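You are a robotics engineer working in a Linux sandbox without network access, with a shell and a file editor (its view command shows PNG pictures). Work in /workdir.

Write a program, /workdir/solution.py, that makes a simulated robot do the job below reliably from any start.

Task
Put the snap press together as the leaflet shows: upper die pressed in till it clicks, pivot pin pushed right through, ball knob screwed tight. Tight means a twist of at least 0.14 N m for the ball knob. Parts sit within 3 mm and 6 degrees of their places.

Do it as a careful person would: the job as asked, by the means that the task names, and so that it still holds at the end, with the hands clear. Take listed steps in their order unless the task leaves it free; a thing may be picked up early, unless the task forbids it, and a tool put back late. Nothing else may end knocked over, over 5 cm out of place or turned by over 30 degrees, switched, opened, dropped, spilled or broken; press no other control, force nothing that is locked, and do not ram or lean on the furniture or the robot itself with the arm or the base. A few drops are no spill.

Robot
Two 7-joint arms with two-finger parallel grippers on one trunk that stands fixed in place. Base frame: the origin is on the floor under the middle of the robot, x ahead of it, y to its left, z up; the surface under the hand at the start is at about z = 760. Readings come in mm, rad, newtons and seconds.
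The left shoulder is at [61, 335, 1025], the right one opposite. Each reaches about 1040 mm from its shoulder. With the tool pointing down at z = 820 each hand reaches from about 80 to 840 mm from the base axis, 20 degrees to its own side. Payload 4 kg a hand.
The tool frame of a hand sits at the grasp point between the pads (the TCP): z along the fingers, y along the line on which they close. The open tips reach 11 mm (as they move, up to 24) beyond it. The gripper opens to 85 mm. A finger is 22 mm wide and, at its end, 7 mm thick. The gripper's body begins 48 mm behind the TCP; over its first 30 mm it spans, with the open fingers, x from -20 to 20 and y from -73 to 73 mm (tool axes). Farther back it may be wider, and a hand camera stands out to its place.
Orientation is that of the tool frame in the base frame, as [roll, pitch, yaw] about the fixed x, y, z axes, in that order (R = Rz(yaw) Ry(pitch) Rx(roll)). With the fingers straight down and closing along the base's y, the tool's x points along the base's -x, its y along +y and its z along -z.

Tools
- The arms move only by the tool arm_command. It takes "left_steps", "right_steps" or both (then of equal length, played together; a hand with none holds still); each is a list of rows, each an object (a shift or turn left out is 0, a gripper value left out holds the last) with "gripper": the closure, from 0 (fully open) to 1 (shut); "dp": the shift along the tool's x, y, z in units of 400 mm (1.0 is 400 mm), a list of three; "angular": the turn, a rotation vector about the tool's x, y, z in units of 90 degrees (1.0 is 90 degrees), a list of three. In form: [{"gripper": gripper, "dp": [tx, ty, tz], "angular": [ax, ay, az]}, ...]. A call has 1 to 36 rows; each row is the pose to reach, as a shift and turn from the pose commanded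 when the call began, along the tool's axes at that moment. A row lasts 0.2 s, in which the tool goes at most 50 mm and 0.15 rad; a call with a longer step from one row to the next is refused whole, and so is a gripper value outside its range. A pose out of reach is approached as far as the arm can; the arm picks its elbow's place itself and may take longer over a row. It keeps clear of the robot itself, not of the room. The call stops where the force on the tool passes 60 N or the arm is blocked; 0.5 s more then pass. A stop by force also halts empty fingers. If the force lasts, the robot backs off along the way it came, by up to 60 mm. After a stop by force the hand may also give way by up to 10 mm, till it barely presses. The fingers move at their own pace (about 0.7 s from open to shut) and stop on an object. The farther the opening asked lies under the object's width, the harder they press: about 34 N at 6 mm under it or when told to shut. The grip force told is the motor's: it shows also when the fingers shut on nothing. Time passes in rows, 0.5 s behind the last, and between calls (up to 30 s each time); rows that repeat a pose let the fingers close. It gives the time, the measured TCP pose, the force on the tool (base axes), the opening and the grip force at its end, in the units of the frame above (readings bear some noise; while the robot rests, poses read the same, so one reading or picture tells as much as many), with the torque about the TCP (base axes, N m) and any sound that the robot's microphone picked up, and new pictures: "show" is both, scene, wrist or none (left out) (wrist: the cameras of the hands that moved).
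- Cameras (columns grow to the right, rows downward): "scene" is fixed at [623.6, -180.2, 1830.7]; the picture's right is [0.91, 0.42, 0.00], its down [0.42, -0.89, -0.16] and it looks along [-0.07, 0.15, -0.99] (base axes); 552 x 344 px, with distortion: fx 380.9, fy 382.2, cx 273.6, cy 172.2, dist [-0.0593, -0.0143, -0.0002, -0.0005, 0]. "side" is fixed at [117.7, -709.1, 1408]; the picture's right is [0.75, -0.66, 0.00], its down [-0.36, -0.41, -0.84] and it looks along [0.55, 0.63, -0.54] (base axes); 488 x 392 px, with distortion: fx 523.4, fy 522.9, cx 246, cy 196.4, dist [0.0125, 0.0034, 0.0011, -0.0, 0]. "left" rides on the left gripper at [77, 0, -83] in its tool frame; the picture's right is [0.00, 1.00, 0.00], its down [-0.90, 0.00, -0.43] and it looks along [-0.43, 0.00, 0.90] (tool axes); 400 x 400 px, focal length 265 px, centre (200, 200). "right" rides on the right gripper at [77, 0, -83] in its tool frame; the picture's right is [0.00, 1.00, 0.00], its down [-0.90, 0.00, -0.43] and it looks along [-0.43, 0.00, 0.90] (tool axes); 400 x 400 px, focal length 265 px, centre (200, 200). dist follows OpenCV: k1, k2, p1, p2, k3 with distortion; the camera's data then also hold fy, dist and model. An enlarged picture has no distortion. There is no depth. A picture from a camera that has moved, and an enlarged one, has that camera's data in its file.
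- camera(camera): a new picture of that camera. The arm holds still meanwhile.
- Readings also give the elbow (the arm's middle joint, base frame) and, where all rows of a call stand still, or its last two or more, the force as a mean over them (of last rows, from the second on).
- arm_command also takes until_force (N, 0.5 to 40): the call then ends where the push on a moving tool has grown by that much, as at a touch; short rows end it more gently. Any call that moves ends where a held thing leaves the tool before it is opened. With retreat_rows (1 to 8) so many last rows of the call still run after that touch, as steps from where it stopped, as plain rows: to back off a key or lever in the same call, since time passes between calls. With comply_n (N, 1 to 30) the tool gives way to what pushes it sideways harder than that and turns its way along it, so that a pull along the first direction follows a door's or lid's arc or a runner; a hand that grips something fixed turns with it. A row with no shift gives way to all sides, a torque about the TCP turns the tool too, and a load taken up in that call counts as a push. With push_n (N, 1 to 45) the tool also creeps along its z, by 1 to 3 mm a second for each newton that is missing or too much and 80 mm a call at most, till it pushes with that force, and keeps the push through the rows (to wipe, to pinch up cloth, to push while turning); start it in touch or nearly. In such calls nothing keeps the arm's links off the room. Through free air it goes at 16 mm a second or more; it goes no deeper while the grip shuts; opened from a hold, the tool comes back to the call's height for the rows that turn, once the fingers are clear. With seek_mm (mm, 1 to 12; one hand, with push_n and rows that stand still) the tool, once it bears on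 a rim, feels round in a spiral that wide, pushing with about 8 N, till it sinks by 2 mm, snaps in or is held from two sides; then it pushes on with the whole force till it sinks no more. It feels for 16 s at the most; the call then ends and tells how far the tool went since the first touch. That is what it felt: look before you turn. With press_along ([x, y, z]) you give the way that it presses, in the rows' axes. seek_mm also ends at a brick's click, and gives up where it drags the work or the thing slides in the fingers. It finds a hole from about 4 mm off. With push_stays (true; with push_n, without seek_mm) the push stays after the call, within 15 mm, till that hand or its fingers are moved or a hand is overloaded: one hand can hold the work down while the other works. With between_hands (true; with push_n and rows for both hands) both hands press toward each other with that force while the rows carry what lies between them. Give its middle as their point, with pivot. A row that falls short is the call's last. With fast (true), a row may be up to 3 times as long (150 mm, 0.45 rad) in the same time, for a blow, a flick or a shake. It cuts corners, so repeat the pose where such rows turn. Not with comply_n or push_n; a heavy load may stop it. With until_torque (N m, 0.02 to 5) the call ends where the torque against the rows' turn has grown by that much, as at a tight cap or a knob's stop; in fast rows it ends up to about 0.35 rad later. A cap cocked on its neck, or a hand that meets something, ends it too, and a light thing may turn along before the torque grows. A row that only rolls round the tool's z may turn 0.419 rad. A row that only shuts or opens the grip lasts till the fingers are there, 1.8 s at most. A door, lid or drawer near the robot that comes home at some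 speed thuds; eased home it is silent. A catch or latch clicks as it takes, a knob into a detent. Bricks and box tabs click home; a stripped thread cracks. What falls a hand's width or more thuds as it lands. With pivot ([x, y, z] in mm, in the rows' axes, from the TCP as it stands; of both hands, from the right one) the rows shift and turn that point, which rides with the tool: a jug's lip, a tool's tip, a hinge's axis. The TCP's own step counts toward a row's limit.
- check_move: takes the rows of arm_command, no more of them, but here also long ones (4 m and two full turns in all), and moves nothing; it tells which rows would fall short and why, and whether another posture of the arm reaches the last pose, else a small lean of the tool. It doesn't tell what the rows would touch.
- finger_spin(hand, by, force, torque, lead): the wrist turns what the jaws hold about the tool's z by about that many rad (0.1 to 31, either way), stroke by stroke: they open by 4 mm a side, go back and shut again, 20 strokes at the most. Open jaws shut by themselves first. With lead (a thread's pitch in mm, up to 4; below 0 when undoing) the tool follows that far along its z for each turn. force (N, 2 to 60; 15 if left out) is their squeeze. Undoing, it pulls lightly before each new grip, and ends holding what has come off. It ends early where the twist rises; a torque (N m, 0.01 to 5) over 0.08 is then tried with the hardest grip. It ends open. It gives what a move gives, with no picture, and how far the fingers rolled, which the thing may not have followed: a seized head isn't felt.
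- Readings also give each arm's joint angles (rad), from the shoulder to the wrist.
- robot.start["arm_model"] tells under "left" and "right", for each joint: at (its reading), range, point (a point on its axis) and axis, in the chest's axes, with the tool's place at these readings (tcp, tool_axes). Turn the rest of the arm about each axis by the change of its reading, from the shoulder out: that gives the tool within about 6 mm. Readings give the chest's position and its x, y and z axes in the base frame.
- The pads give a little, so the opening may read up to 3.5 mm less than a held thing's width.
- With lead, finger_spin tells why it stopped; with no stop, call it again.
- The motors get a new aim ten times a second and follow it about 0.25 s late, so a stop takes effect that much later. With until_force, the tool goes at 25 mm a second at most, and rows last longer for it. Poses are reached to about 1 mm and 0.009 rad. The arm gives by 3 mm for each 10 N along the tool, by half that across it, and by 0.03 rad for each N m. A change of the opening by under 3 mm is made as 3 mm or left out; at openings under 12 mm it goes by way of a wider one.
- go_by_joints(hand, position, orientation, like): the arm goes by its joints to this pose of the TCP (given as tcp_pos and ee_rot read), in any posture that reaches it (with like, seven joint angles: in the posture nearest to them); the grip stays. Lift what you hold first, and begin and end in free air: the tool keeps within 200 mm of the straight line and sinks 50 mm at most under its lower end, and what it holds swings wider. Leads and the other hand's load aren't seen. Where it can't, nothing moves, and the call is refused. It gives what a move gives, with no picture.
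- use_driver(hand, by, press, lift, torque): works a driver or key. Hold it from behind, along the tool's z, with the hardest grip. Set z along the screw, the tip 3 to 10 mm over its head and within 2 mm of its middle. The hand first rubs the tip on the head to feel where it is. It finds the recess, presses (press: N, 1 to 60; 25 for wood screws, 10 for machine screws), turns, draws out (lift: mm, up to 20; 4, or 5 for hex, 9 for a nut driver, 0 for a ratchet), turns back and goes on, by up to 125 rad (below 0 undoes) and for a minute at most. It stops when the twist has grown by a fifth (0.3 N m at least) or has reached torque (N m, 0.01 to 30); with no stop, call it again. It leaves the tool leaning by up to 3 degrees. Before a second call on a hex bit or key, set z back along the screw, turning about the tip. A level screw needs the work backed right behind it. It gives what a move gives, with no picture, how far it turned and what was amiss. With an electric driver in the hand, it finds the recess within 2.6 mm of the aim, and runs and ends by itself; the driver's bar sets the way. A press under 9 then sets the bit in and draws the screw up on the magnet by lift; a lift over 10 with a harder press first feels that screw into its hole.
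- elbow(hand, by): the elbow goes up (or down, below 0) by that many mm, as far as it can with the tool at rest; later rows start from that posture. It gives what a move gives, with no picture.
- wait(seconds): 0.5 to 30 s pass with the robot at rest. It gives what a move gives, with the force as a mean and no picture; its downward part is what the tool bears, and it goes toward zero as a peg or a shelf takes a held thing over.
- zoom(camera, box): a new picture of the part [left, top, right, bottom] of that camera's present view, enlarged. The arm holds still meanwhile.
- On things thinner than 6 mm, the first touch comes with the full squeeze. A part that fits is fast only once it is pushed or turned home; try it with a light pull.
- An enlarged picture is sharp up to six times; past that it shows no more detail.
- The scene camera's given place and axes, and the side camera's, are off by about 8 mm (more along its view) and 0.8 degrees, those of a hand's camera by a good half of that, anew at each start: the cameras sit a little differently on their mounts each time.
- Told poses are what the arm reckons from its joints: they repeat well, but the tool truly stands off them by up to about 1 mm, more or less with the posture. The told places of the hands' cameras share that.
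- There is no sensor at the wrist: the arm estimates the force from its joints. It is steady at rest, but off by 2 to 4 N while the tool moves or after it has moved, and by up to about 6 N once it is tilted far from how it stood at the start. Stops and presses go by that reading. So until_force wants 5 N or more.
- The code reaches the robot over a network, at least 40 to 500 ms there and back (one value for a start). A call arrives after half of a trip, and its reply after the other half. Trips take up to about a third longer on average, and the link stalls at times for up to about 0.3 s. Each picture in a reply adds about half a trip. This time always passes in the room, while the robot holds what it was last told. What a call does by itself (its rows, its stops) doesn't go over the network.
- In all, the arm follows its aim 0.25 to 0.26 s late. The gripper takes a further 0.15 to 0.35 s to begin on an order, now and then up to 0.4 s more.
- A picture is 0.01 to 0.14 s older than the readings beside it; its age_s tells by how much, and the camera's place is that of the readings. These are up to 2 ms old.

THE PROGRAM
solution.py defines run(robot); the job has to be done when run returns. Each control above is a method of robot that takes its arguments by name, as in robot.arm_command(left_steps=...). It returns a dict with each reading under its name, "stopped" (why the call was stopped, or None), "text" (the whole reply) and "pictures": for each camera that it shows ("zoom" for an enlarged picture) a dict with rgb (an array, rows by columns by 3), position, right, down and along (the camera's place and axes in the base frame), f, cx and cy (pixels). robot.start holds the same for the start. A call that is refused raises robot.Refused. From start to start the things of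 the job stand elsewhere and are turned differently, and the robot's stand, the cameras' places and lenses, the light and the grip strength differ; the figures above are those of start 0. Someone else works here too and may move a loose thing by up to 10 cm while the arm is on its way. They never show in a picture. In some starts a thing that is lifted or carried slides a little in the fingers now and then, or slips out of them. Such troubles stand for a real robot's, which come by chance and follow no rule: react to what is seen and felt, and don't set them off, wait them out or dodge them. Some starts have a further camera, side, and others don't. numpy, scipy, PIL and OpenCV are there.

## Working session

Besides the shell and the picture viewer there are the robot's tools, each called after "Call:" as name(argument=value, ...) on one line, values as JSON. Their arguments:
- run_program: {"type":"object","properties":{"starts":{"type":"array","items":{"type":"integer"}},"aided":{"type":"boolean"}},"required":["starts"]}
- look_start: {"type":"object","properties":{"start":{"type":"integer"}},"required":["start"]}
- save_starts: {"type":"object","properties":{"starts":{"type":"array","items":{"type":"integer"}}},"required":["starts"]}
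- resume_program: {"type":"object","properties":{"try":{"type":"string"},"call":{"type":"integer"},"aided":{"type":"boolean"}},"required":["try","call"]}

Start 0 reads:
time_s: 0.0
left_tcp_pos: [445.9, 111.0, 1102.1]
left_ee_rot: [-3.141, 0.0, -3.141]
left_ft_force: [0.0, 0.0, 0.0]
left_wrist_torque: [0.0, 0.0, 0.0]
left_opening: 85.2
left_finger_force: 0.1
left_joint angles: [0.209, 0.351, -0.459, 1.288, 0.152, 1.538, 2.492]
left_elbow: [200.1, 306.2, 1420.8]
right_tcp_pos: [406.2, -216.8, 1097.6]
right_ee_rot: [-3.141, 0.002, 3.14]
right_ft_force: [0.0, 0.0, 0.0]
right_wrist_torque: [0.0, 0.0, 0.0]
right_opening: 85.2
right_finger_force: 0.0
right_joint angles: [-0.665, 0.469, -1.506, 1.534, 0.469, 1.574, 2.309]
right_elbow: [198.0, -453.0, 1403.0]
chest position: [-0.1, 0.1, 1024.7]
chest axes: [[1.0, 0.0, 0.0], [0.0, 1.0, 0.0], [0.0, 0.0, 1.0]]
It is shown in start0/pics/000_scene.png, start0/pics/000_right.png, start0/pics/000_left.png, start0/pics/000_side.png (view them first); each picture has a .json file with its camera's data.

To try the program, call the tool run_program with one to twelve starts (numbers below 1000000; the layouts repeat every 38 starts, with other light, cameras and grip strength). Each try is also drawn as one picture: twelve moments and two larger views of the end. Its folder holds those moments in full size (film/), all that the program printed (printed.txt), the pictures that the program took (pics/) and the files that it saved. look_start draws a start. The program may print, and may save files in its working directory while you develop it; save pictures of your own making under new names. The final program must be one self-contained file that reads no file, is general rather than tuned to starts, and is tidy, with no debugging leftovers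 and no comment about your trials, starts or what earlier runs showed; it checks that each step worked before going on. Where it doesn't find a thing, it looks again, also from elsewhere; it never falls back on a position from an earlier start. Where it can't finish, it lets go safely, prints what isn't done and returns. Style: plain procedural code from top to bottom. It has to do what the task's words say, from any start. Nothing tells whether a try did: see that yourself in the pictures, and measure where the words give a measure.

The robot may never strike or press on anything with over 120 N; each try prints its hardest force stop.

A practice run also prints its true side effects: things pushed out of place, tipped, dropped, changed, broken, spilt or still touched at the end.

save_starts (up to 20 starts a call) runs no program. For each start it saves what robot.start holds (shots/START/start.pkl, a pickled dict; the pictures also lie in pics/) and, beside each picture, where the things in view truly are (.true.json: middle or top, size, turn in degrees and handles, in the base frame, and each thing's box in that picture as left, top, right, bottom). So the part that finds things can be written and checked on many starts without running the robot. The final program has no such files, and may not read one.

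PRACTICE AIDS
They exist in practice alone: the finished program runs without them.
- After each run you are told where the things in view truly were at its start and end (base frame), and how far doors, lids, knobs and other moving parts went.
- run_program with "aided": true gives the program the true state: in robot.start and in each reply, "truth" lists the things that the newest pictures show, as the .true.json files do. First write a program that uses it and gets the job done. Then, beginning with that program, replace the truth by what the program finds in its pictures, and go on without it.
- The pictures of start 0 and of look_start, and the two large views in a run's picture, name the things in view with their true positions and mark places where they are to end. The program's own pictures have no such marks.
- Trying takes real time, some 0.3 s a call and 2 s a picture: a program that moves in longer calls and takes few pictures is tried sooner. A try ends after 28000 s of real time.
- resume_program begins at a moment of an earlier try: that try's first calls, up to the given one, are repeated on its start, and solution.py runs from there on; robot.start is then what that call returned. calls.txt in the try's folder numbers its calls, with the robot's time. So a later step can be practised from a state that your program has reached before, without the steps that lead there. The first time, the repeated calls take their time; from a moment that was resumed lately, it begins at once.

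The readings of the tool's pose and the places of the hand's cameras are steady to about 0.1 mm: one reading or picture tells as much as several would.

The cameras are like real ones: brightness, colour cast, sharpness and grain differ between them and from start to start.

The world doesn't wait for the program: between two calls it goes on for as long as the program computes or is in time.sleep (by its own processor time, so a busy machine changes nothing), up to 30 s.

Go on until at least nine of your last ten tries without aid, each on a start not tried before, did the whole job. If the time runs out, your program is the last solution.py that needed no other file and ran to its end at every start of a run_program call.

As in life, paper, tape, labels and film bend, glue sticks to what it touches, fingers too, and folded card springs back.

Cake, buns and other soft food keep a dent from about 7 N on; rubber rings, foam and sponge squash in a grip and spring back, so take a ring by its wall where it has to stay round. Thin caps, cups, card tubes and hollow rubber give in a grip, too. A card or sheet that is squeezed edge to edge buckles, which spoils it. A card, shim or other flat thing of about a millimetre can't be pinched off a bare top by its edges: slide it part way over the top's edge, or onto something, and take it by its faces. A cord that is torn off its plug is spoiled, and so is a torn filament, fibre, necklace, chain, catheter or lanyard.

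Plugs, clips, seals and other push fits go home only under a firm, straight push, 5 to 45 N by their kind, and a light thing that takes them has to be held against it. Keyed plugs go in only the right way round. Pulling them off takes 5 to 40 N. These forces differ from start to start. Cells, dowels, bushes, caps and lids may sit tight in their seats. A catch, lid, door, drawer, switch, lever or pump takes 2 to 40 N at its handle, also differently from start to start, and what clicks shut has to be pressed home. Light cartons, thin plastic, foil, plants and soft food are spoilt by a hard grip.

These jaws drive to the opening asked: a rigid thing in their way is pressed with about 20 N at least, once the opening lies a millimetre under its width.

```bash
cd /workdir; ls -laR . | head -50; cat start0/pics/*.json; nproc; python3 -c "import cv2, scipy, numpy; print(cv2.__version__, scipy.__version__, numpy.__version__)"
```

```text
.:
total 16
drwxr-xr-x  4 agent agent 4096 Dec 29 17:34 .
drwxr-xr-x 22 root  root  4096 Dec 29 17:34 ..
drwxr-xr-x  2 agent agent 4096 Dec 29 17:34 pics
drwxr-xr-x  3 agent agent 4096 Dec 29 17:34 start0

./pics:
total 8
drwxr-xr-x 2 agent agent 4096 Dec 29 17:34 .
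drwxr-xr-x 4 agent agent 4096 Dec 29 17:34 ..

./start0:
total 12
drwxr-xr-x 3 agent agent 4096 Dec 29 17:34 .
drwxr-xr-x 4 agent agent 4096 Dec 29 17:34 ..
drwxr-xr-x 2 agent agent 4096 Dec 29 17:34 pics

./start0/pics:
total 976
drwxr-xr-x 2 agent agent   4096 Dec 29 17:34 .
drwxr-xr-x 3 agent agent   4096 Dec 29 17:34 ..
-rw-r--r-- 1 agent agent    193 Jan  1  1970 000_left.json
-rw-r--r-- 1 agent agent 223504 Jan  1  1970 000_left.png
-rw-r--r-- 1 agent agent    190 Jan  1  1970 000_right.json
-rw-r--r-- 1 agent agent 203796 Jan  1  1970 000_right.png
-rw-r--r-- 1 agent agent    277 Jan  1  1970 000_scene.json
-rw-r--r-- 1 agent agent 266038 Jan  1  1970 000_scene.png
-rw-r--r-- 1 agent agent    272 Jan  1  1970 000_side.json
-rw-r--r-- 1 agent agent 277822 Jan  1  1970 000_side.png
{"position": [368.8, 110.5, 1185.4], "right": [0.0005, 1.0, 0.0004], "down": [0.9031, -0.0006, 0.4294], "along": [0.4294, 0.0001, -0.9031], "f": 264.9, "cx": 200.0, "cy": 200.0, "age_s": 0.031}{"position": [329.1, -216.8, 1180.0], "right": [0.0021, 1.0, 0.0], "down": [0.9023, -0.0019, 0.431], "along": [0.431, -0.0009, -0.9023], "f": 264.9, "cx": 200.0, "cy": 200.0, "age_s": 0.044}{"position": [623.6, -180.2, 1830.7], "right": [0.9062, 0.4228, 0.0], "down": [0.4171, -0.8939, -0.1641], "along": [-0.0694, 0.1487, -0.9864], "f": 380.9, "cx": 273.6, "cy": 172.2, "fy": 382.2, "dist": [-0.0593, -0.0143, -0.0002, -0.0005, 0], "model": "radial", "age_s": 0.029}{"position": [117.7, -709.1, 1408.0], "right": [0.7517, -0.6595, 0.0], "down": [-0.3587, -0.4089, -0.8391], "along": [0.5534, 0.6308, -0.5439], "f": 523.4, "cx": 246.0, "cy": 196.4, "fy": 522.9, "dist": [0.0125, 0.0034, 0.0011, -0.0, 0], "model": "radial", "age_s": 0.027}2
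4.12.0 1.16.1 2.3.5
```

View /workdir/start0/pics/000_scene.png

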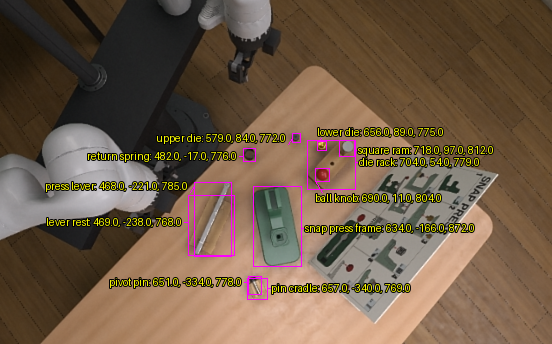

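View /workdir/start0/pics/000_right.png

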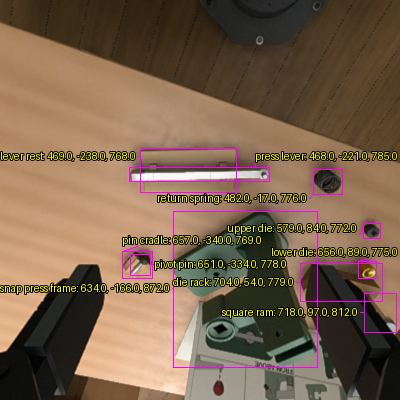

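View /workdir/start0/pics/000_left.png

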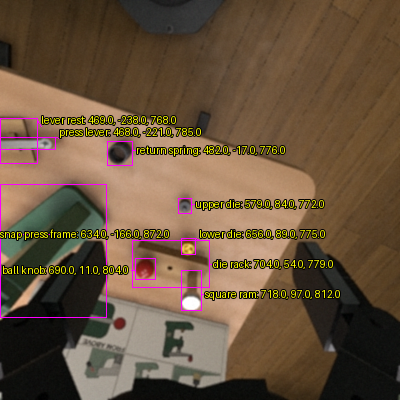

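View /workdir/start0/pics/000_side.png

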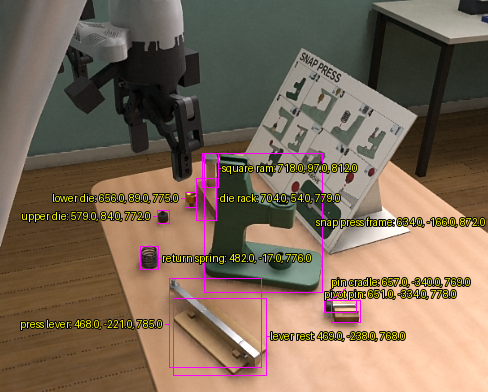

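Call:
save_starts(starts=[0,1,2,3,4,5,6,7,8,9,10,11,12,13,14,15,16,17,18,19])

```text
shots/0: start.pkl, pics/000_scene.true.json, pics/000_right.true.json, pics/000_left.true.json, pics/000_side.true.json
shots/1: start.pkl, pics/000_scene.true.json, pics/000_right.true.json, pics/000_left.true.json, pics/000_side.true.json
shots/2: start.pkl, pics/000_scene.true.json, pics/000_right.true.json, pics/000_left.true.json, pics/000_side.true.json
shots/3: start.pkl, pics/000_scene.true.json, pics/000_right.true.json, pics/000_left.true.json, pics/000_side.true.json
shots/4: start.pkl, pics/000_scene.true.json, pics/000_right.true.json, pics/000_left.true.json, pics/000_side.true.json
shots/5: start.pkl, pics/000_scene.true.json, pics/000_right.true.json, pics/000_left.true.json, pics/000_side.true.json
shots/6: start.pkl, pics/000_scene.true.json, pics/000_right.true.json, pics/000_left.true.json, pics/000_side.true.json
shots/7: start.pkl, pics/000_scene.true.json, pics/000_right.true.json, pics/000_left.true.json, pics/000_side.true.json
shots/8: start.pkl, pics/000_scene.true.json, pics/000_right.true.json, pics/000_left.true.json, pics/000_side.true.json
shots/9: start.pkl, pics/000_scene.true.json, pics/000_right.true.json, pics/000_left.true.json, pics/000_side.true.json
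shots/10: start.pkl, pics/000_scene.true.json, pics/000_right.true.json, pics/000_left.true.json, pics/000_side.true.json
shots/11: start.pkl, 
shots/12: start.pkl, pics/000_scene.true.json, pics/000_right.true.json, pics/000_left.true.json, pics/000_side.true.json
shots/13: start.pkl, pics/000_scene.true.json, pics/000_right.true.json, pics/000_left.true.json, pics/000_side.true.json
shots/14: start.pkl, pics/000_scene.true.json, pics/000_right.true.json, pics/000_left.true.json, pics/000_side.true.json
shots/15: start.pkl, pics/000_scene.true.json, pics/000_right.true.json, pics/000_left.true.json, pics/000_side.true.json
shots/16: start.pkl, pics/000_scene.true.json, pics/000_right.true.json, pics/000_left.true.json, pics/000_side.true.json
shots/17: start.pkl, pics/000_scene.true.json, pics/000_right.true.json, pics/000_left.true.json, pics/000_side.true.json
shots/18: start.pkl, pics/000_scene.true.json, pics/000_right.true.json, pics/000_left.true.json, pics/000_side.true.json
shots/19: start.pkl, pics/000_scene.true.json, pics/000_right.true.json, pics/000_left.true.json, pics/000_side.true.json
```

```bash
cd /workdir; cat > solution.py <<'EOF'
def run(robot):
    s = robot.start
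    print({k: v for k, v in s.items() if k not in ("pictures",)})
    r = robot.zoom(camera="side", box=[240, 40, 430, 240])
    print(r["text"])
    robot.zoom(camera="side", box=[270, 40, 370, 140])
    robot.zoom(camera="side", box=[330, 60, 430, 160])
    robot.zoom(camera="side", box=[240, 110, 340, 210])
    robot.zoom(camera="side", box=[300, 140, 400, 240])
    robot.zoom(camera="side", box=[190, 140, 340, 300])
    robot.zoom(camera="side", box=[160, 270, 280, 380])
    robot.zoom(camera="side", box=[130, 150, 240, 280])
    robot.zoom(camera="side", box=[310, 280, 380, 340])
    robot.zoom(camera="scene", box=[300, 160, 510, 330])
    robot.zoom(camera="scene", box=[235, 180, 320, 305])
    robot.zoom(camera="scene", box=[280, 120, 370, 200])
    robot.zoom(camera="scene", box=[175, 170, 255, 270])
EOF
```

```text
(no output)
```

Call:
run_program(starts=[0], aided=true)

```text
start 0: the program ran to its end; ended at 2 s after 13 calls; force stops 0; side effects: none; picture: runs/002_start0/film.png
truly, at the start (base frame, mm): snap press frame middle [634.0, -166.0, 872.0], turned 126.0 degrees; lower die middle [656.0, 89.0, 775.0], turned 101.0 degrees; return spring middle [482.0, -17.0, 776.0], turned -118.0 degrees; square ram middle [718.0, 97.0, 812.0], turned -108.0 degrees; press lever middle [468.0, -221.0, 785.0], turned -88.0 degrees; pivot pin middle [651.0, -334.0, 778.0], turned -131.0 degrees; upper die middle [579.0, 84.0, 772.0], turned -133.0 degrees; ball knob middle [690.0, 11.0, 804.0], turned -108.0 degrees; lever rest middle [469.0, -238.0, 768.0], turned -88.0 degrees; die rack middle [704.0, 54.0, 779.0], turned -108.0 degrees; pin cradle middle [657.0, -340.0, 769.0], turned -131.0 degrees
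truly, at the end (base frame, mm): snap press frame middle [634.0, -166.0, 872.0], turned 126.0 degrees; lower die middle [656.0, 89.0, 775.0], turned 101.0 degrees; return spring middle [482.0, -17.0, 776.0], turned -118.0 degrees; square ram middle [718.0, 97.0, 812.0], turned -108.0 degrees; press lever middle [468.0, -221.0, 785.0], turned -88.0 degrees; pivot pin middle [651.0, -334.0, 778.0], turned -131.0 degrees; upper die middle [579.0, 84.0, 772.0], turned -133.0 degrees; ball knob middle [690.0, 11.0, 804.0], turned -108.0 degrees; lever rest middle [469.0, -238.0, 768.0], turned -88.0 degrees; die rack middle [704.0, 54.0, 779.0], turned -108.0 degrees; pin cradle middle [657.0, -340.0, 769.0], turned -131.0 degrees
ilt': 0, 'foot_top_z': [768.0, 802.0]}, {'name': 'pivot pin', 'centre': [651.0, -334.0, 778.0], 'size': [18.0, 18.0, 50.0], 'yaw': -131.0, 'tilt': 90, 'foot_top_z': [767.0, 788.0]}, {'name': 'upper die', 'centre': [579.0, 84.0, 772.0], 'size': [22.0, 22.0, 25.0], 'yaw': -133.0, 'tilt': 180, 'foot_top_z': [760.0, 785.0]}, {'name': 'ball knob', 'centre': [690.0, 11.0, 804.0], 'size': [36.0, 36.0, 37.0], 'yaw': -108.0, 'tilt': 0, 'foot_top_z': [786.0, 823.0]}, {'name': 'lever rest', 'centre': [469.0, -238.0, 768.0], 'size': [150.0, 70.0, 16.0], 'yaw': -88.0, 'tilt': 0, 'foot_top_z': [760.0, 776.0]}, {'name': 'die rack', 'centre': [704.0, 54.0, 779.0], 'size': [140.0, 56.0, 38.0], 'yaw': -108.0, 'tilt': 0, 'foot_top_z': [760.0, 798.0]}, {'name': 'pin cradle', 'centre': [657.0, -340.0, 769.0], 'size': [40.0, 40.0, 19.0], 'yaw': -131.0, 'tilt': 0, 'foot_top_z': [760.0, 779.0]}], 'arm_model': {'left': {'at': [0.20996, 0.35011, -0.45832, 1.28823, 0.15219, 1.53729, 2.49268], 'range': [[-3.05433, 3.05433], [-2.19911, 2.19911], [-3.05433, 3.05433], [0.03491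, 2.53073], [-3.05433, 3.05433], [-2.04204, 2.04204], [-3.05433, 3.05433]], 'point': [[60.0, 330.0, -128.4], [61.1, 335.3, 0.0], [133.0, 326.5, 197.6], [199.8, 306.4, 396.2], [362.0, 175.4, 390.2], [446.2, 111.3, 386.6], [446.1, 111.1, 219.2]], 'axis': [[0.0, 0.0, -1.0], [0.2084, 0.978, 0.0], [0.3355, -0.0715, 0.9393], [0.5933, 0.7905, -0.1517], [0.7962, -0.604, -0.0336], [0.6044, 0.7967, -0.0002], [-0.0002, -0.0001, -1.0]], 'slides': [False, False, False, False, False, False, False], 'tcp': [446.1, 111.1, 77.1], 'tool_axes': [[-1.0, 0.0002, 0.0002], [0.0002, 1.0, -0.0001], [-0.0002, -0.0001, -1.0]]}, 'right': {'at': [-0.66532, 0.46949, -1.50622, 1.53362, 0.47002, 1.57411, 2.30855], 'range': [[-3.05433, 3.05433], [-2.19911, 2.19911], [-3.05433, 3.05433], [0.03491, 2.53073], [-3.05433, 3.05433], [-2.04204, 2.04204], [-3.05433, 3.05433]], 'point': [[60.0, -330.0, -128.4], [56.7, -334.2, 0.0], [127.6, -398.0, 187.6], [198.3, -452.9, 378.1], [334.6, -295.1, 381.8], [405.8, -216.8, 382.3], [406.0, -216.7, 214.8]], 'axis': [[0.0, 0.0, 1.0], [0.6173, 0.7867, 0.0], [-0.3559, 0.2793, -0.8918], [-0.6604, 0.6001, 0.4515], [-0.674, -0.7387, -0.0041], [-0.7387, 0.6741, -0.0015], [-0.0016, 0.0005, 1.0]], 'slides': [False, False, False, False, False, False, False], 'tcp': [406.2, -216.8, 72.8], 'tool_axes': [[-1.0, 0.0019, -0.0016], [0.0019, 1.0, -0.0005], [0.0016, -0.0005, -1.0]]}}}
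1.96 times; it has an f, cx and cy of its own
```

```bash
cd /workdir; ls -R runs | head -80; cat runs/002_start0/printed.txt; cat shots/0/pics/000_scene.true.json; ls shots/11 shots/11/pics; cat runs/002_start0/calls.txt
```

```text
runs:
002_start0

runs/002_start0:
calls.txt
film
film.png
pics
printed.txt
solution.py

runs/002_start0/film:
00_0s.png
01_0s.png
02_0s.png
03_0s.png
04_0s.png
05_0s.png
06_2s.png
07_2s.png
08_2s.png
09_2s.png
10_2s.png
11_2s.png

runs/002_start0/pics:
000_left.json
000_left.png
000_right.json
000_right.png
000_scene.json
000_scene.png
000_side.json
000_side.png
001_zoom.json
001_zoom.png
002_zoom.json
002_zoom.png
003_zoom.json
003_zoom.png
004_zoom.json
004_zoom.png
005_zoom.json
005_zoom.png
006_zoom.json
006_zoom.png
007_zoom.json
007_zoom.png
008_zoom.json
008_zoom.png
009_zoom.json
009_zoom.png
010_zoom.json
010_zoom.png
011_zoom.json
011_zoom.png
012_zoom.json
012_zoom.png
013_zoom.json
013_zoom.png
{'stopped': None, 'text': 'time_s: 0.0\nleft_tcp_pos: [445.9, 111.0, 1102.1]\nleft_ee_rot: [-3.141, 0.0, -3.141]\nleft_ft_force: [0.0, 0.0, 0.0]\nleft_wrist_torque: [0.0, 0.0, 0.0]\nleft_opening: 85.2\nleft_finger_force: 0.1\nleft_joint angles: [0.209, 0.351, -0.459, 1.288, 0.152, 1.538, 2.492]\nleft_elbow: [200.1, 306.2, 1420.8]\nright_tcp_pos: [406.2, -216.8, 1097.6]\nright_ee_rot: [-3.141, 0.002, 3.14]\nright_ft_force: [0.0, 0.0, 0.0]\nright_wrist_torque: [0.0, 0.0, 0.0]\nright_opening: 85.2\nright_finger_force: 0.0\nright_joint angles: [-0.665, 0.469, -1.506, 1.534, 0.469, 1.574, 2.309]\nright_elbow: [198.0, -453.0, 1403.0]\nchest position: [-0.1, 0.1, 1024.7]\nchest axes: [[1.0, 0.0, 0.0], [0.0, 1.0, 0.0], [0.0, 0.0, 1.0]]', 'time_s': 0.0, 'left_tcp_pos': [445.9, 111.0, 1102.1], 'left_ee_rot': [-3.141, 0.0, -3.141], 'left_ft_force':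 [0.0, 0.0, 0.0], 'left_wrist_torque': [0.0, 0.0, 0.0], 'left_opening': 85.2, 'left_finger_force': 0.1, 'left_joint angles': [0.209, 0.351, -0.459, 1.288, 0.152, 1.538, 2.492], 'left_elbow': [200.1, 306.2, 1420.8], 'right_tcp_pos': [406.2, -216.8, 1097.6], 'right_ee_rot': [-3.141, 0.002, 3.14], 'right_ft_force': [0.0, 0.0, 0.0], 'right_wrist_torque': [0.0, 0.0, 0.0], 'right_opening': 85.2, 'right_finger_force': 0.0, 'right_joint angles': [-0.665, 0.469, -1.506, 1.534, 0.469, 1.574, 2.309], 'right_elbow': [198.0, -453.0, 1403.0], 'chest position': [-0.1, 0.1, 1024.7], 'chest axes': [[1.0, 0.0, 0.0], [0.0, 1.0, 0.0], [0.0, 0.0, 1.0]], 'truth': [{'name': 'snap press frame', 'centre': [634.0, -166.0, 872.0], 'size': [210.0, 100.0, 223.0], 'yaw': 126.0, 'tilt': 0, 'foot_top_z': [760.0, 983.0]}, {'name': 'lower die', 'centre': [656.0, 89.0, 775.0], 'size': [24.0, 24.0, 31.0], 'yaw': 101.0, 'tilt': 0, 'foot_top_z': [760.0, 791.0]}, {'name': 'return spring', 'centre': [482.0, -17.0, 776.0], 'size': [31.0, 31.0, 32.0], 'yaw': -118.0, 'tilt': 0, 'foot_top_z': [760.0, 792.0]}, {'name': 'square ram', 'centre': [718.0, 97.0, 812.0], 'size': [33.0, 33.0, 93.0], 'yaw': -108.0, 'tilt': 180, 'foot_top_z': [766.0, 859.0]}, {'name': 'press lever', 'centre': [468.0, -221.0, 785.0], 'size': [214.0, 18.0, 34.0], 'yaw': -88.0, 'tilt': 0, 'foot_top_z': [768.0, 802.0]}, {'name': 'pivot pin', 'centre': [651.0, -334.0, 778.0], 'size': [18.0, 18.0, 50.0], 'yaw': -131.0, 'tilt': 90, 'foot_top_z': [767.0, 788.0]}, {'name': 'upper die', 'centre': [579.0, 84.0, 772.0], 'size': [22.0, 22.0, 25.0], 'yaw': -133.0, 'tilt': 180, 'foot_top_z': [760.0, 785.0]}, {'name': 'ball knob', 'centre': [690.0, 11.0, 804.0], 'size': [36.0, 36.0, 37.0], 'yaw': -108.0, 'tilt': 0, 'foot_top_z': [786.0, 823.0]}, {'name': 'lever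 rest', 'centre': [469.0, -238.0, 768.0], 'size': [150.0, 70.0, 16.0], 'yaw': -88.0, 'tilt': 0, 'foot_top_z': [760.0, 776.0]}, {'name': 'die rack', 'centre': [704.0, 54.0, 779.0], 'size': [140.0, 56.0, 38.0], 'yaw': -108.0, 'tilt': 0, 'foot_top_z': [760.0, 798.0]}, {'name': 'pin cradle', 'centre': [657.0, -340.0, 769.0], 'size': [40.0, 40.0, 19.0], 'yaw': -131.0, 'tilt': 0, 'foot_top_z': [760.0, 779.0]}], 'arm_model': {'left': {'at': [0.20996, 0.35011, -0.45832, 1.28823, 0.15219, 1.53729, 2.49268], 'range': [[-3.05433, 3.05433], [-2.19911, 2.19911], [-3.05433, 3.05433], [0.03491, 2.53073], [-3.05433, 3.05433], [-2.04204, 2.04204], [-3.05433, 3.05433]], 'point': [[60.0, 330.0, -128.4], [61.1, 335.3, 0.0], [133.0, 326.5, 197.6], [199.8, 306.4, 396.2], [362.0, 175.4, 390.2], [446.2, 111.3, 386.6], [446.1, 111.1, 219.2]], 'axis': [[0.0, 0.0, -1.0], [0.2084, 0.978, 0.0], [0.3355, -0.0715, 0.9393], [0.5933, 0.7905, -0.1517], [0.7962, -0.604, -0.0336], [0.6044, 0.7967, -0.0002], [-0.0002, -0.0001, -1.0]], 'slides': [False, False, False, False, False, False, False], 'tcp': [446.1, 111.1, 77.1], 'tool_axes': [[-1.0, 0.0002, 0.0002], [0.0002, 1.0, -0.0001], [-0.0002, -0.0001, -1.0]]}, 'right': {'at': [-0.66532, 0.46949, -1.50622, 1.53362, 0.47002, 1.57411, 2.30855], 'range': [[-3.05433, 3.05433], [-2.19911, 2.19911], [-3.05433, 3.05433], [0.03491, 2.53073], [-3.05433, 3.05433], [-2.04204, 2.04204], [-3.05433, 3.05433]], 'point': [[60.0, -330.0, -128.4], [56.7, -334.2, 0.0], [127.6, -398.0, 187.6], [198.3, -452.9, 378.1], [334.6, -295.1, 381.8], [405.8, -216.8, 382.3], [406.0, -216.7, 214.8]], 'axis': [[0.0, 0.0, 1.0], [0.6173, 0.7867, 0.0], [-0.3559, 0.2793, -0.8918], [-0.6604, 0.6001, 0.4515], [-0.674, -0.7387, -0.0041], [-0.7387, 0.6741, -0.0015], [-0.0016, 0.0005, 1.0]], 'slides':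 [False, False, False, False, False, False, False], 'tcp': [406.2, -216.8, 72.8], 'tool_axes': [[-1.0, 0.0019, -0.0016], [0.0019, 1.0, -0.0005], [0.0016, -0.0005, -1.0]]}}}
1.96 times; it has an f, cx and cy of its own
{"time_s": 0.0, "things": [{"name": "snap press frame", "centre": [634.0, -166.0, 872.0], "size": [210.0, 100.0, 223.0], "yaw": 126.0, "tilt": 0, "foot_top_z": [760.0, 983.0], "box": [253, 186, 301, 266]}, {"name": "lower die", "centre": [656.0, 89.0, 775.0], "size": [24.0, 24.0, 31.0], "yaw": 101.0, "tilt": 0, "foot_top_z": [760.0, 791.0], "box": [317, 141, 326, 150]}, {"name": "return spring", "centre": [482.0, -17.0, 776.0], "size": [31.0, 31.0, 32.0], "yaw": -118.0, "tilt": 0, "foot_top_z": [760.0, 792.0], "box": [243, 148, 255, 161]}, {"name": "square ram", "centre": [718.0, 97.0, 812.0], "size": [33.0, 33.0, 93.0], "yaw": -108.0, "tilt": 180, "foot_top_z": [766.0, 859.0], "box": [339, 140, 354, 156]}, {"name": "press lever", "centre": [468.0, -221.0, 785.0], "size": [214.0, 18.0, 34.0], "yaw": -88.0, "tilt": 0, "foot_top_z": [768.0, 802.0], "box": [194, 182, 231, 256]}, {"name": "pivot pin", "centre": [651.0, -334.0, 778.0], "size": [18.0, 18.0, 50.0], "yaw": -131.0, "tilt": 90, "foot_top_z": [767.0, 788.0], "box": [248, 276, 261, 294]}, {"name": "upper die", "centre": [579.0, 84.0, 772.0], "size": [22.0, 22.0, 25.0], "yaw": -133.0, "tilt": 180, "foot_top_z": [760.0, 785.0], "box": [292, 133, 300, 142]}, {"name": "ball knob", "centre": [690.0, 11.0, 804.0], "size": [36.0, 36.0, 37.0], "yaw": -108.0, "tilt": 0, "foot_top_z": [786.0, 823.0], "box": [315, 168, 329, 181]}, {"name": "lever rest", "centre": [469.0, -238.0, 768.0], "size": [150.0, 70.0, 16.0], "yaw": -88.0, "tilt": 0, "foot_top_z": [760.0, 776.0], "box": [188, 195, 234, 255]}, {"name": "die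 rack", "centre": [704.0, 54.0, 779.0], "size": [140.0, 56.0, 38.0], "yaw": -108.0, "tilt": 0, "foot_top_z": [760.0, 798.0], "box": [307, 140, 355, 189]}, {"name": "pin cradle", "centre": [657.0, -340.0, 769.0], "size": [40.0, 40.0, 19.0], "yaw": -131.0, "tilt": 0, "foot_top_z": [760.0, 779.0], "box": [247, 278, 267, 299]}]}shots/11:
pics
start.pkl

shots/11/pics:
000_left.json
000_left.png
000_right.json
000_right.png
000_scene.json
000_scene.png
000_side.json
000_side.png
1 0.1 s zoom
2 0.2 s zoom
3 0.3 s zoom
4 0.5 s zoom
5 0.6 s zoom
6 0.8 s zoom
7 0.9 s zoom
8 1.1 s zoom
9 1.2 s zoom
10 1.3 s zoom
11 1.5 s zoom
12 1.6 s zoom
13 1.7 s zoom
```

View /workdir/runs/002_start0/film.png

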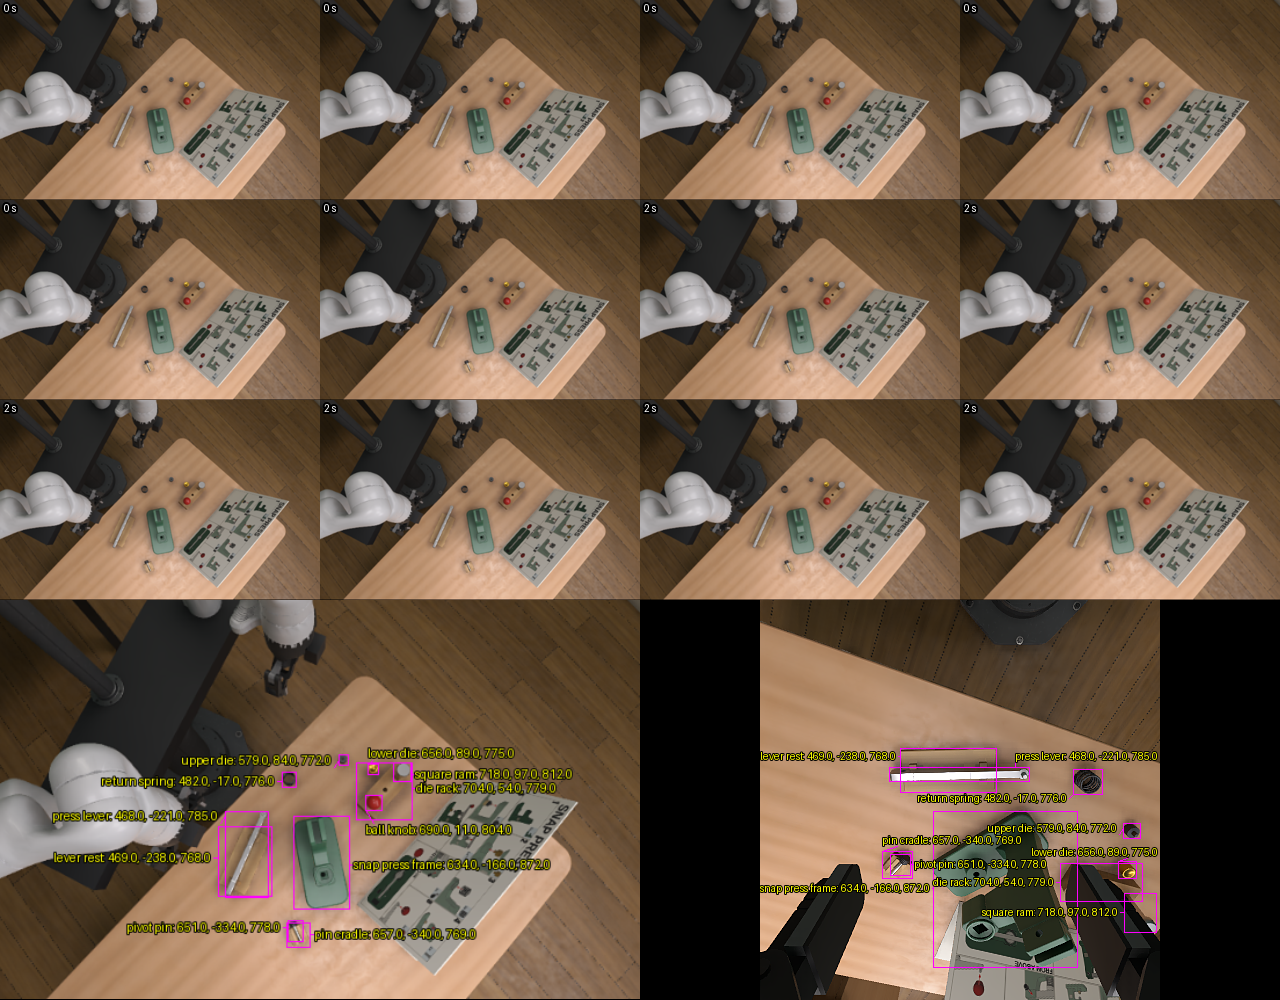

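```bash
cd /workdir; cat > mont.py <<'EOF'
import sys, cv2, numpy as np
def mont(files, out, cols=3, size=500):
    ims=[]
    for f in files:
        im=cv2.imread(f) if isinstance(f,str) else f
        s=size/max(im.shape[:2])
        im=cv2.resize(im,None,fx=s,fy=s,interpolation=cv2.INTER_CUBIC if s>1 else cv2.INTER_AREA)
        c=np.zeros((size,size,3),np.uint8); c[:im.shape[0],:im.shape[1]]=im
        if isinstance(f,str): cv2.putText(c,'/'.join(f.split('/')[-3::2])[-28:],(3,13),0,0.42,(0,255,255),1)
        ims.append(c)
    while len(ims)%cols: ims.append(np.zeros_like(ims[0]))
    cv2.imwrite(out,np.vstack([np.hstack(ims[i:i+cols]) for i in range(0,len(ims),cols)]))
if __name__=="__main__":
    mont(sys.argv[4:],sys.argv[1],int(sys.argv[2]),int(sys.argv[3]))
EOF
python3 -c "
import cv2
for i in range(1,14): print(cv2.imread('runs/002_start0/pics/%03d_zoom.png'%i).shape)"
cat runs/002_start0/pics/001_zoom.json
python3 mont.py pics/m.png 2 600 runs/002_start0/pics/00[2-5]_zoom.png;python3 mont.py pics/m2.png 3 500 runs/002_start0/pics/00[6-9]_zoom.png runs/002_start0/pics/01[0-3]_zoom.png runs/002_start0/pics/001_zoom.png
```

```text
(392, 488, 3)
(392, 488, 3)
(392, 488, 3)
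(392, 488, 3)
(392, 488, 3)
(392, 488, 3)
(392, 488, 3)
(392, 488, 3)
(392, 488, 3)
(347, 552, 3)
(347, 552, 3)
(347, 552, 3)
(347, 552, 3)
{"position": [117.7, -709.1, 1408.0], "right": [0.7517, -0.6595, 0.0], "down": [-0.3587, -0.4089, -0.8391], "along": [0.5534, 0.6308, -0.5439], "f": 1024.2, "cx": 70.0, "cy": 306.3, "age_s": 0.03}
```

View /workdir/pics/m.png

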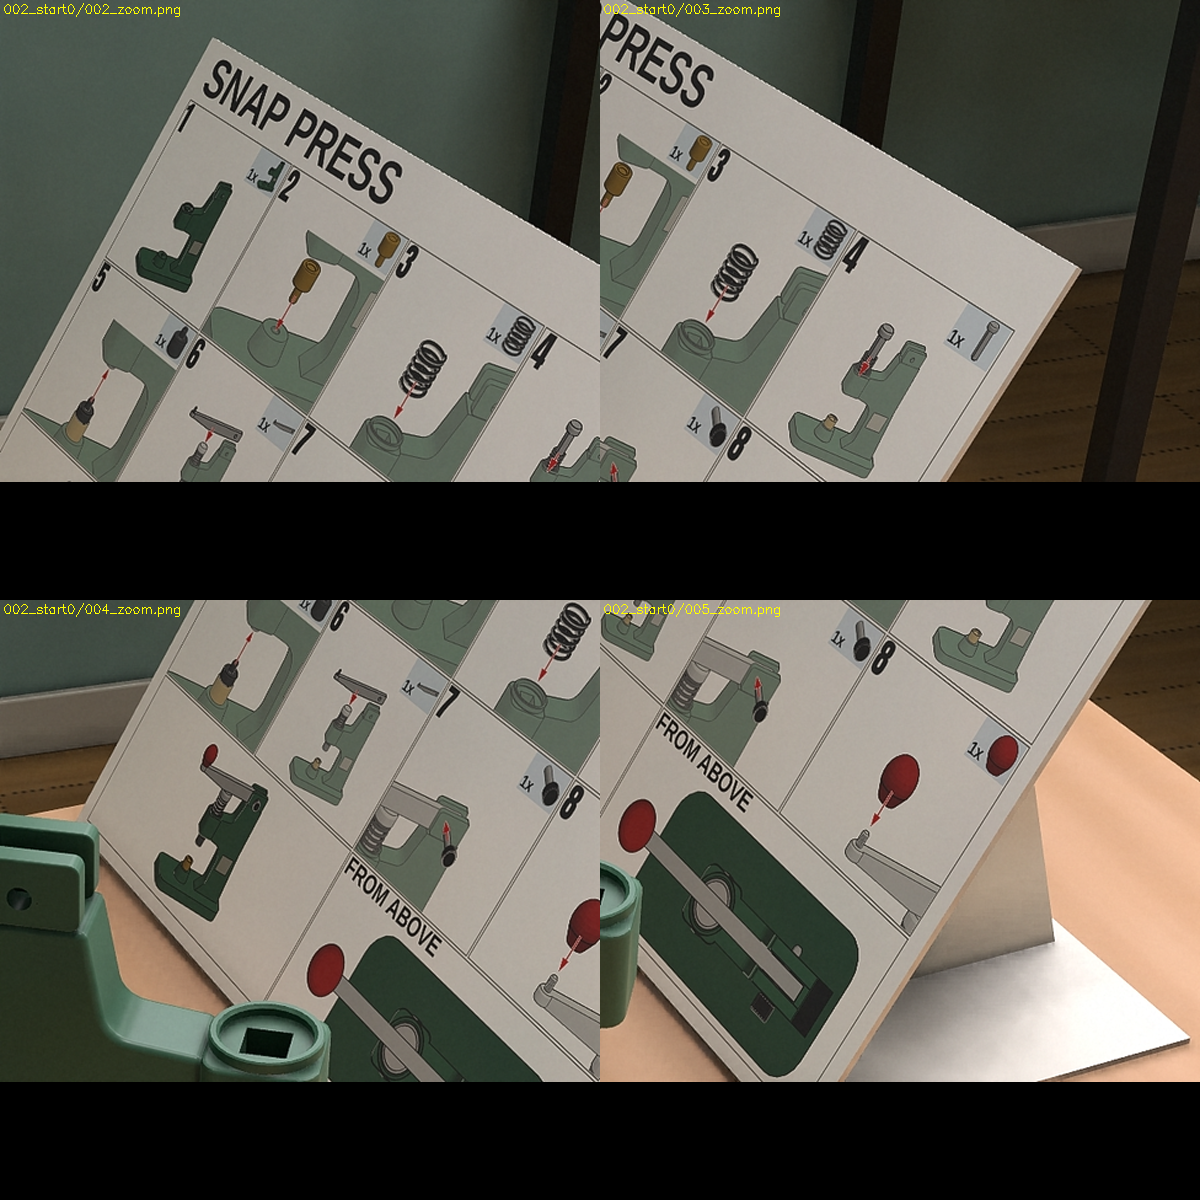

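View /workdir/pics/m2.png

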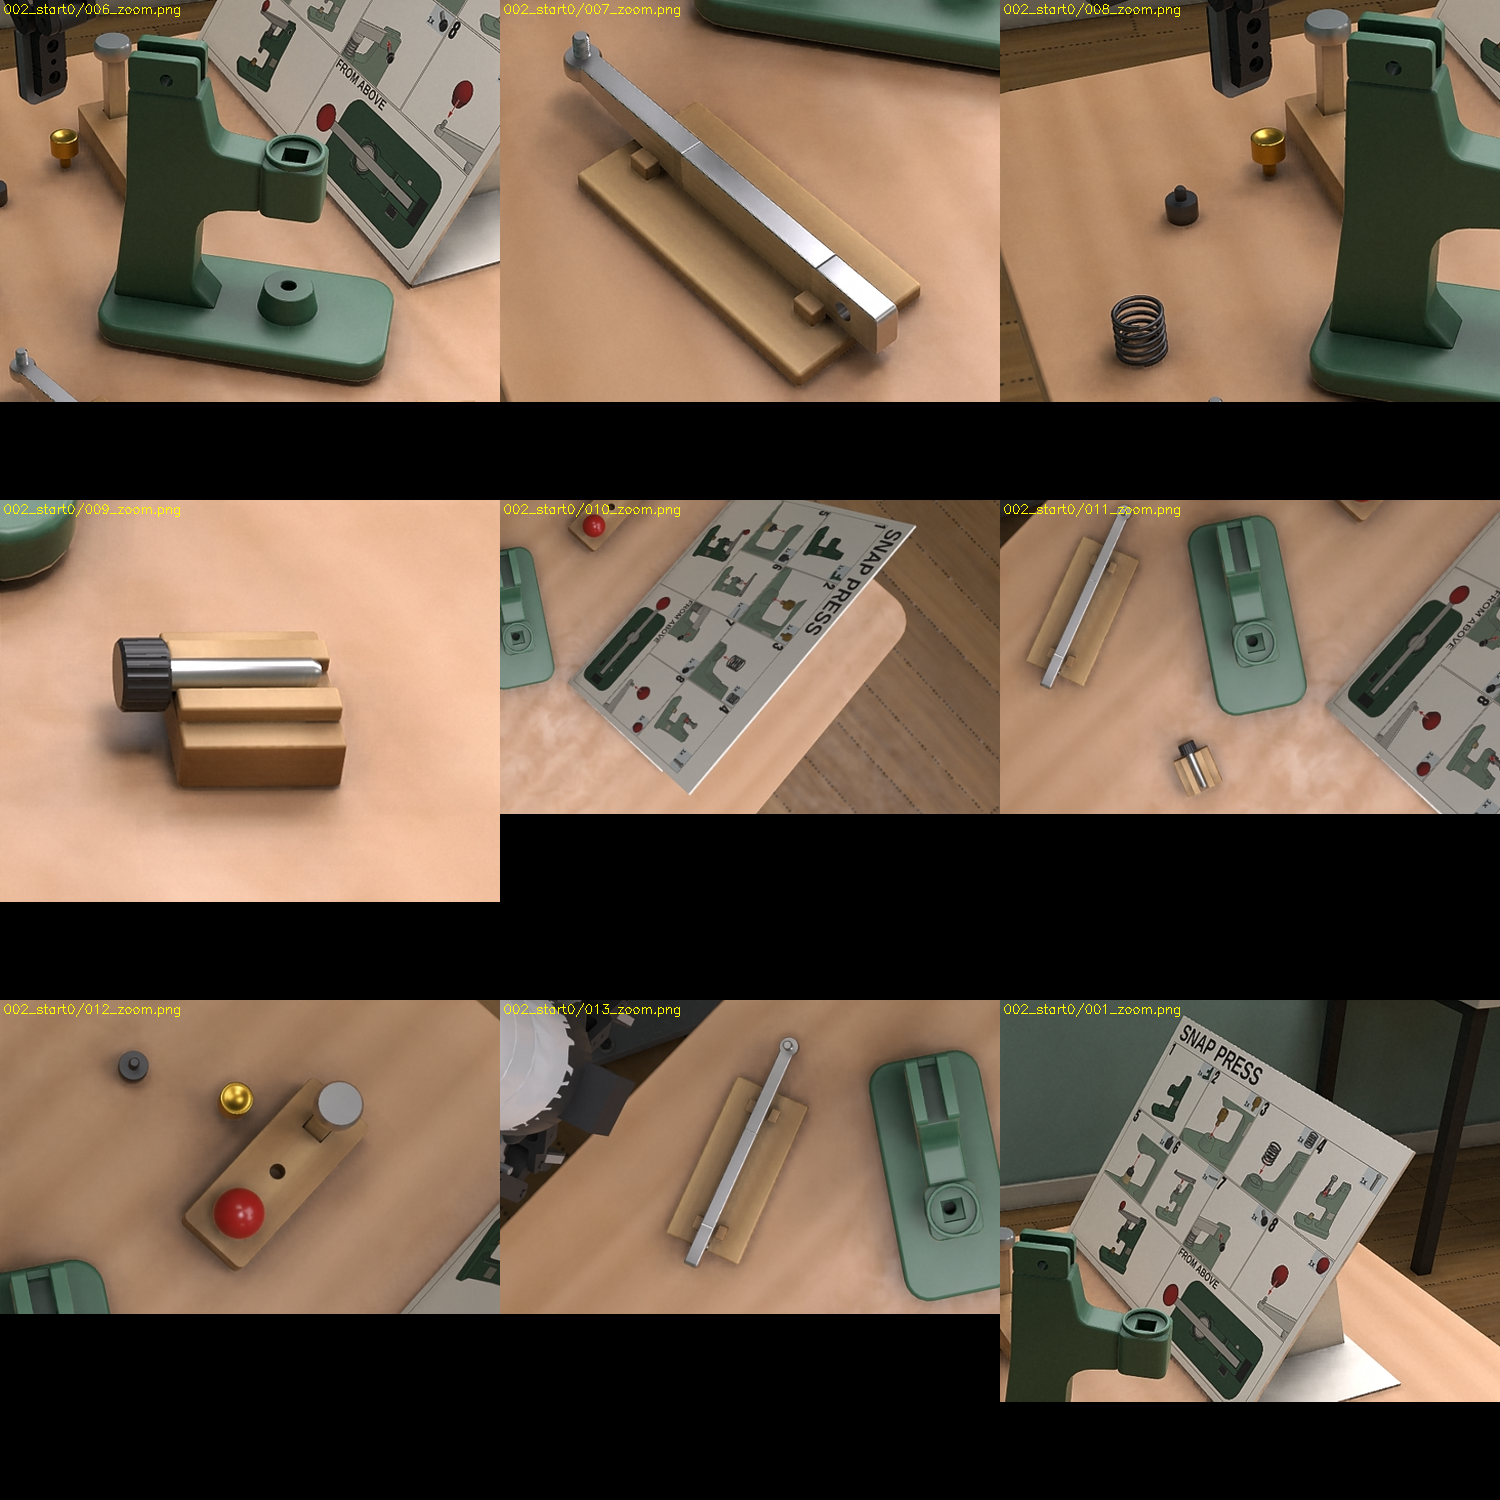

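Call:
save_starts(starts=[11])

```text
shots/11: start.pkl, 
```

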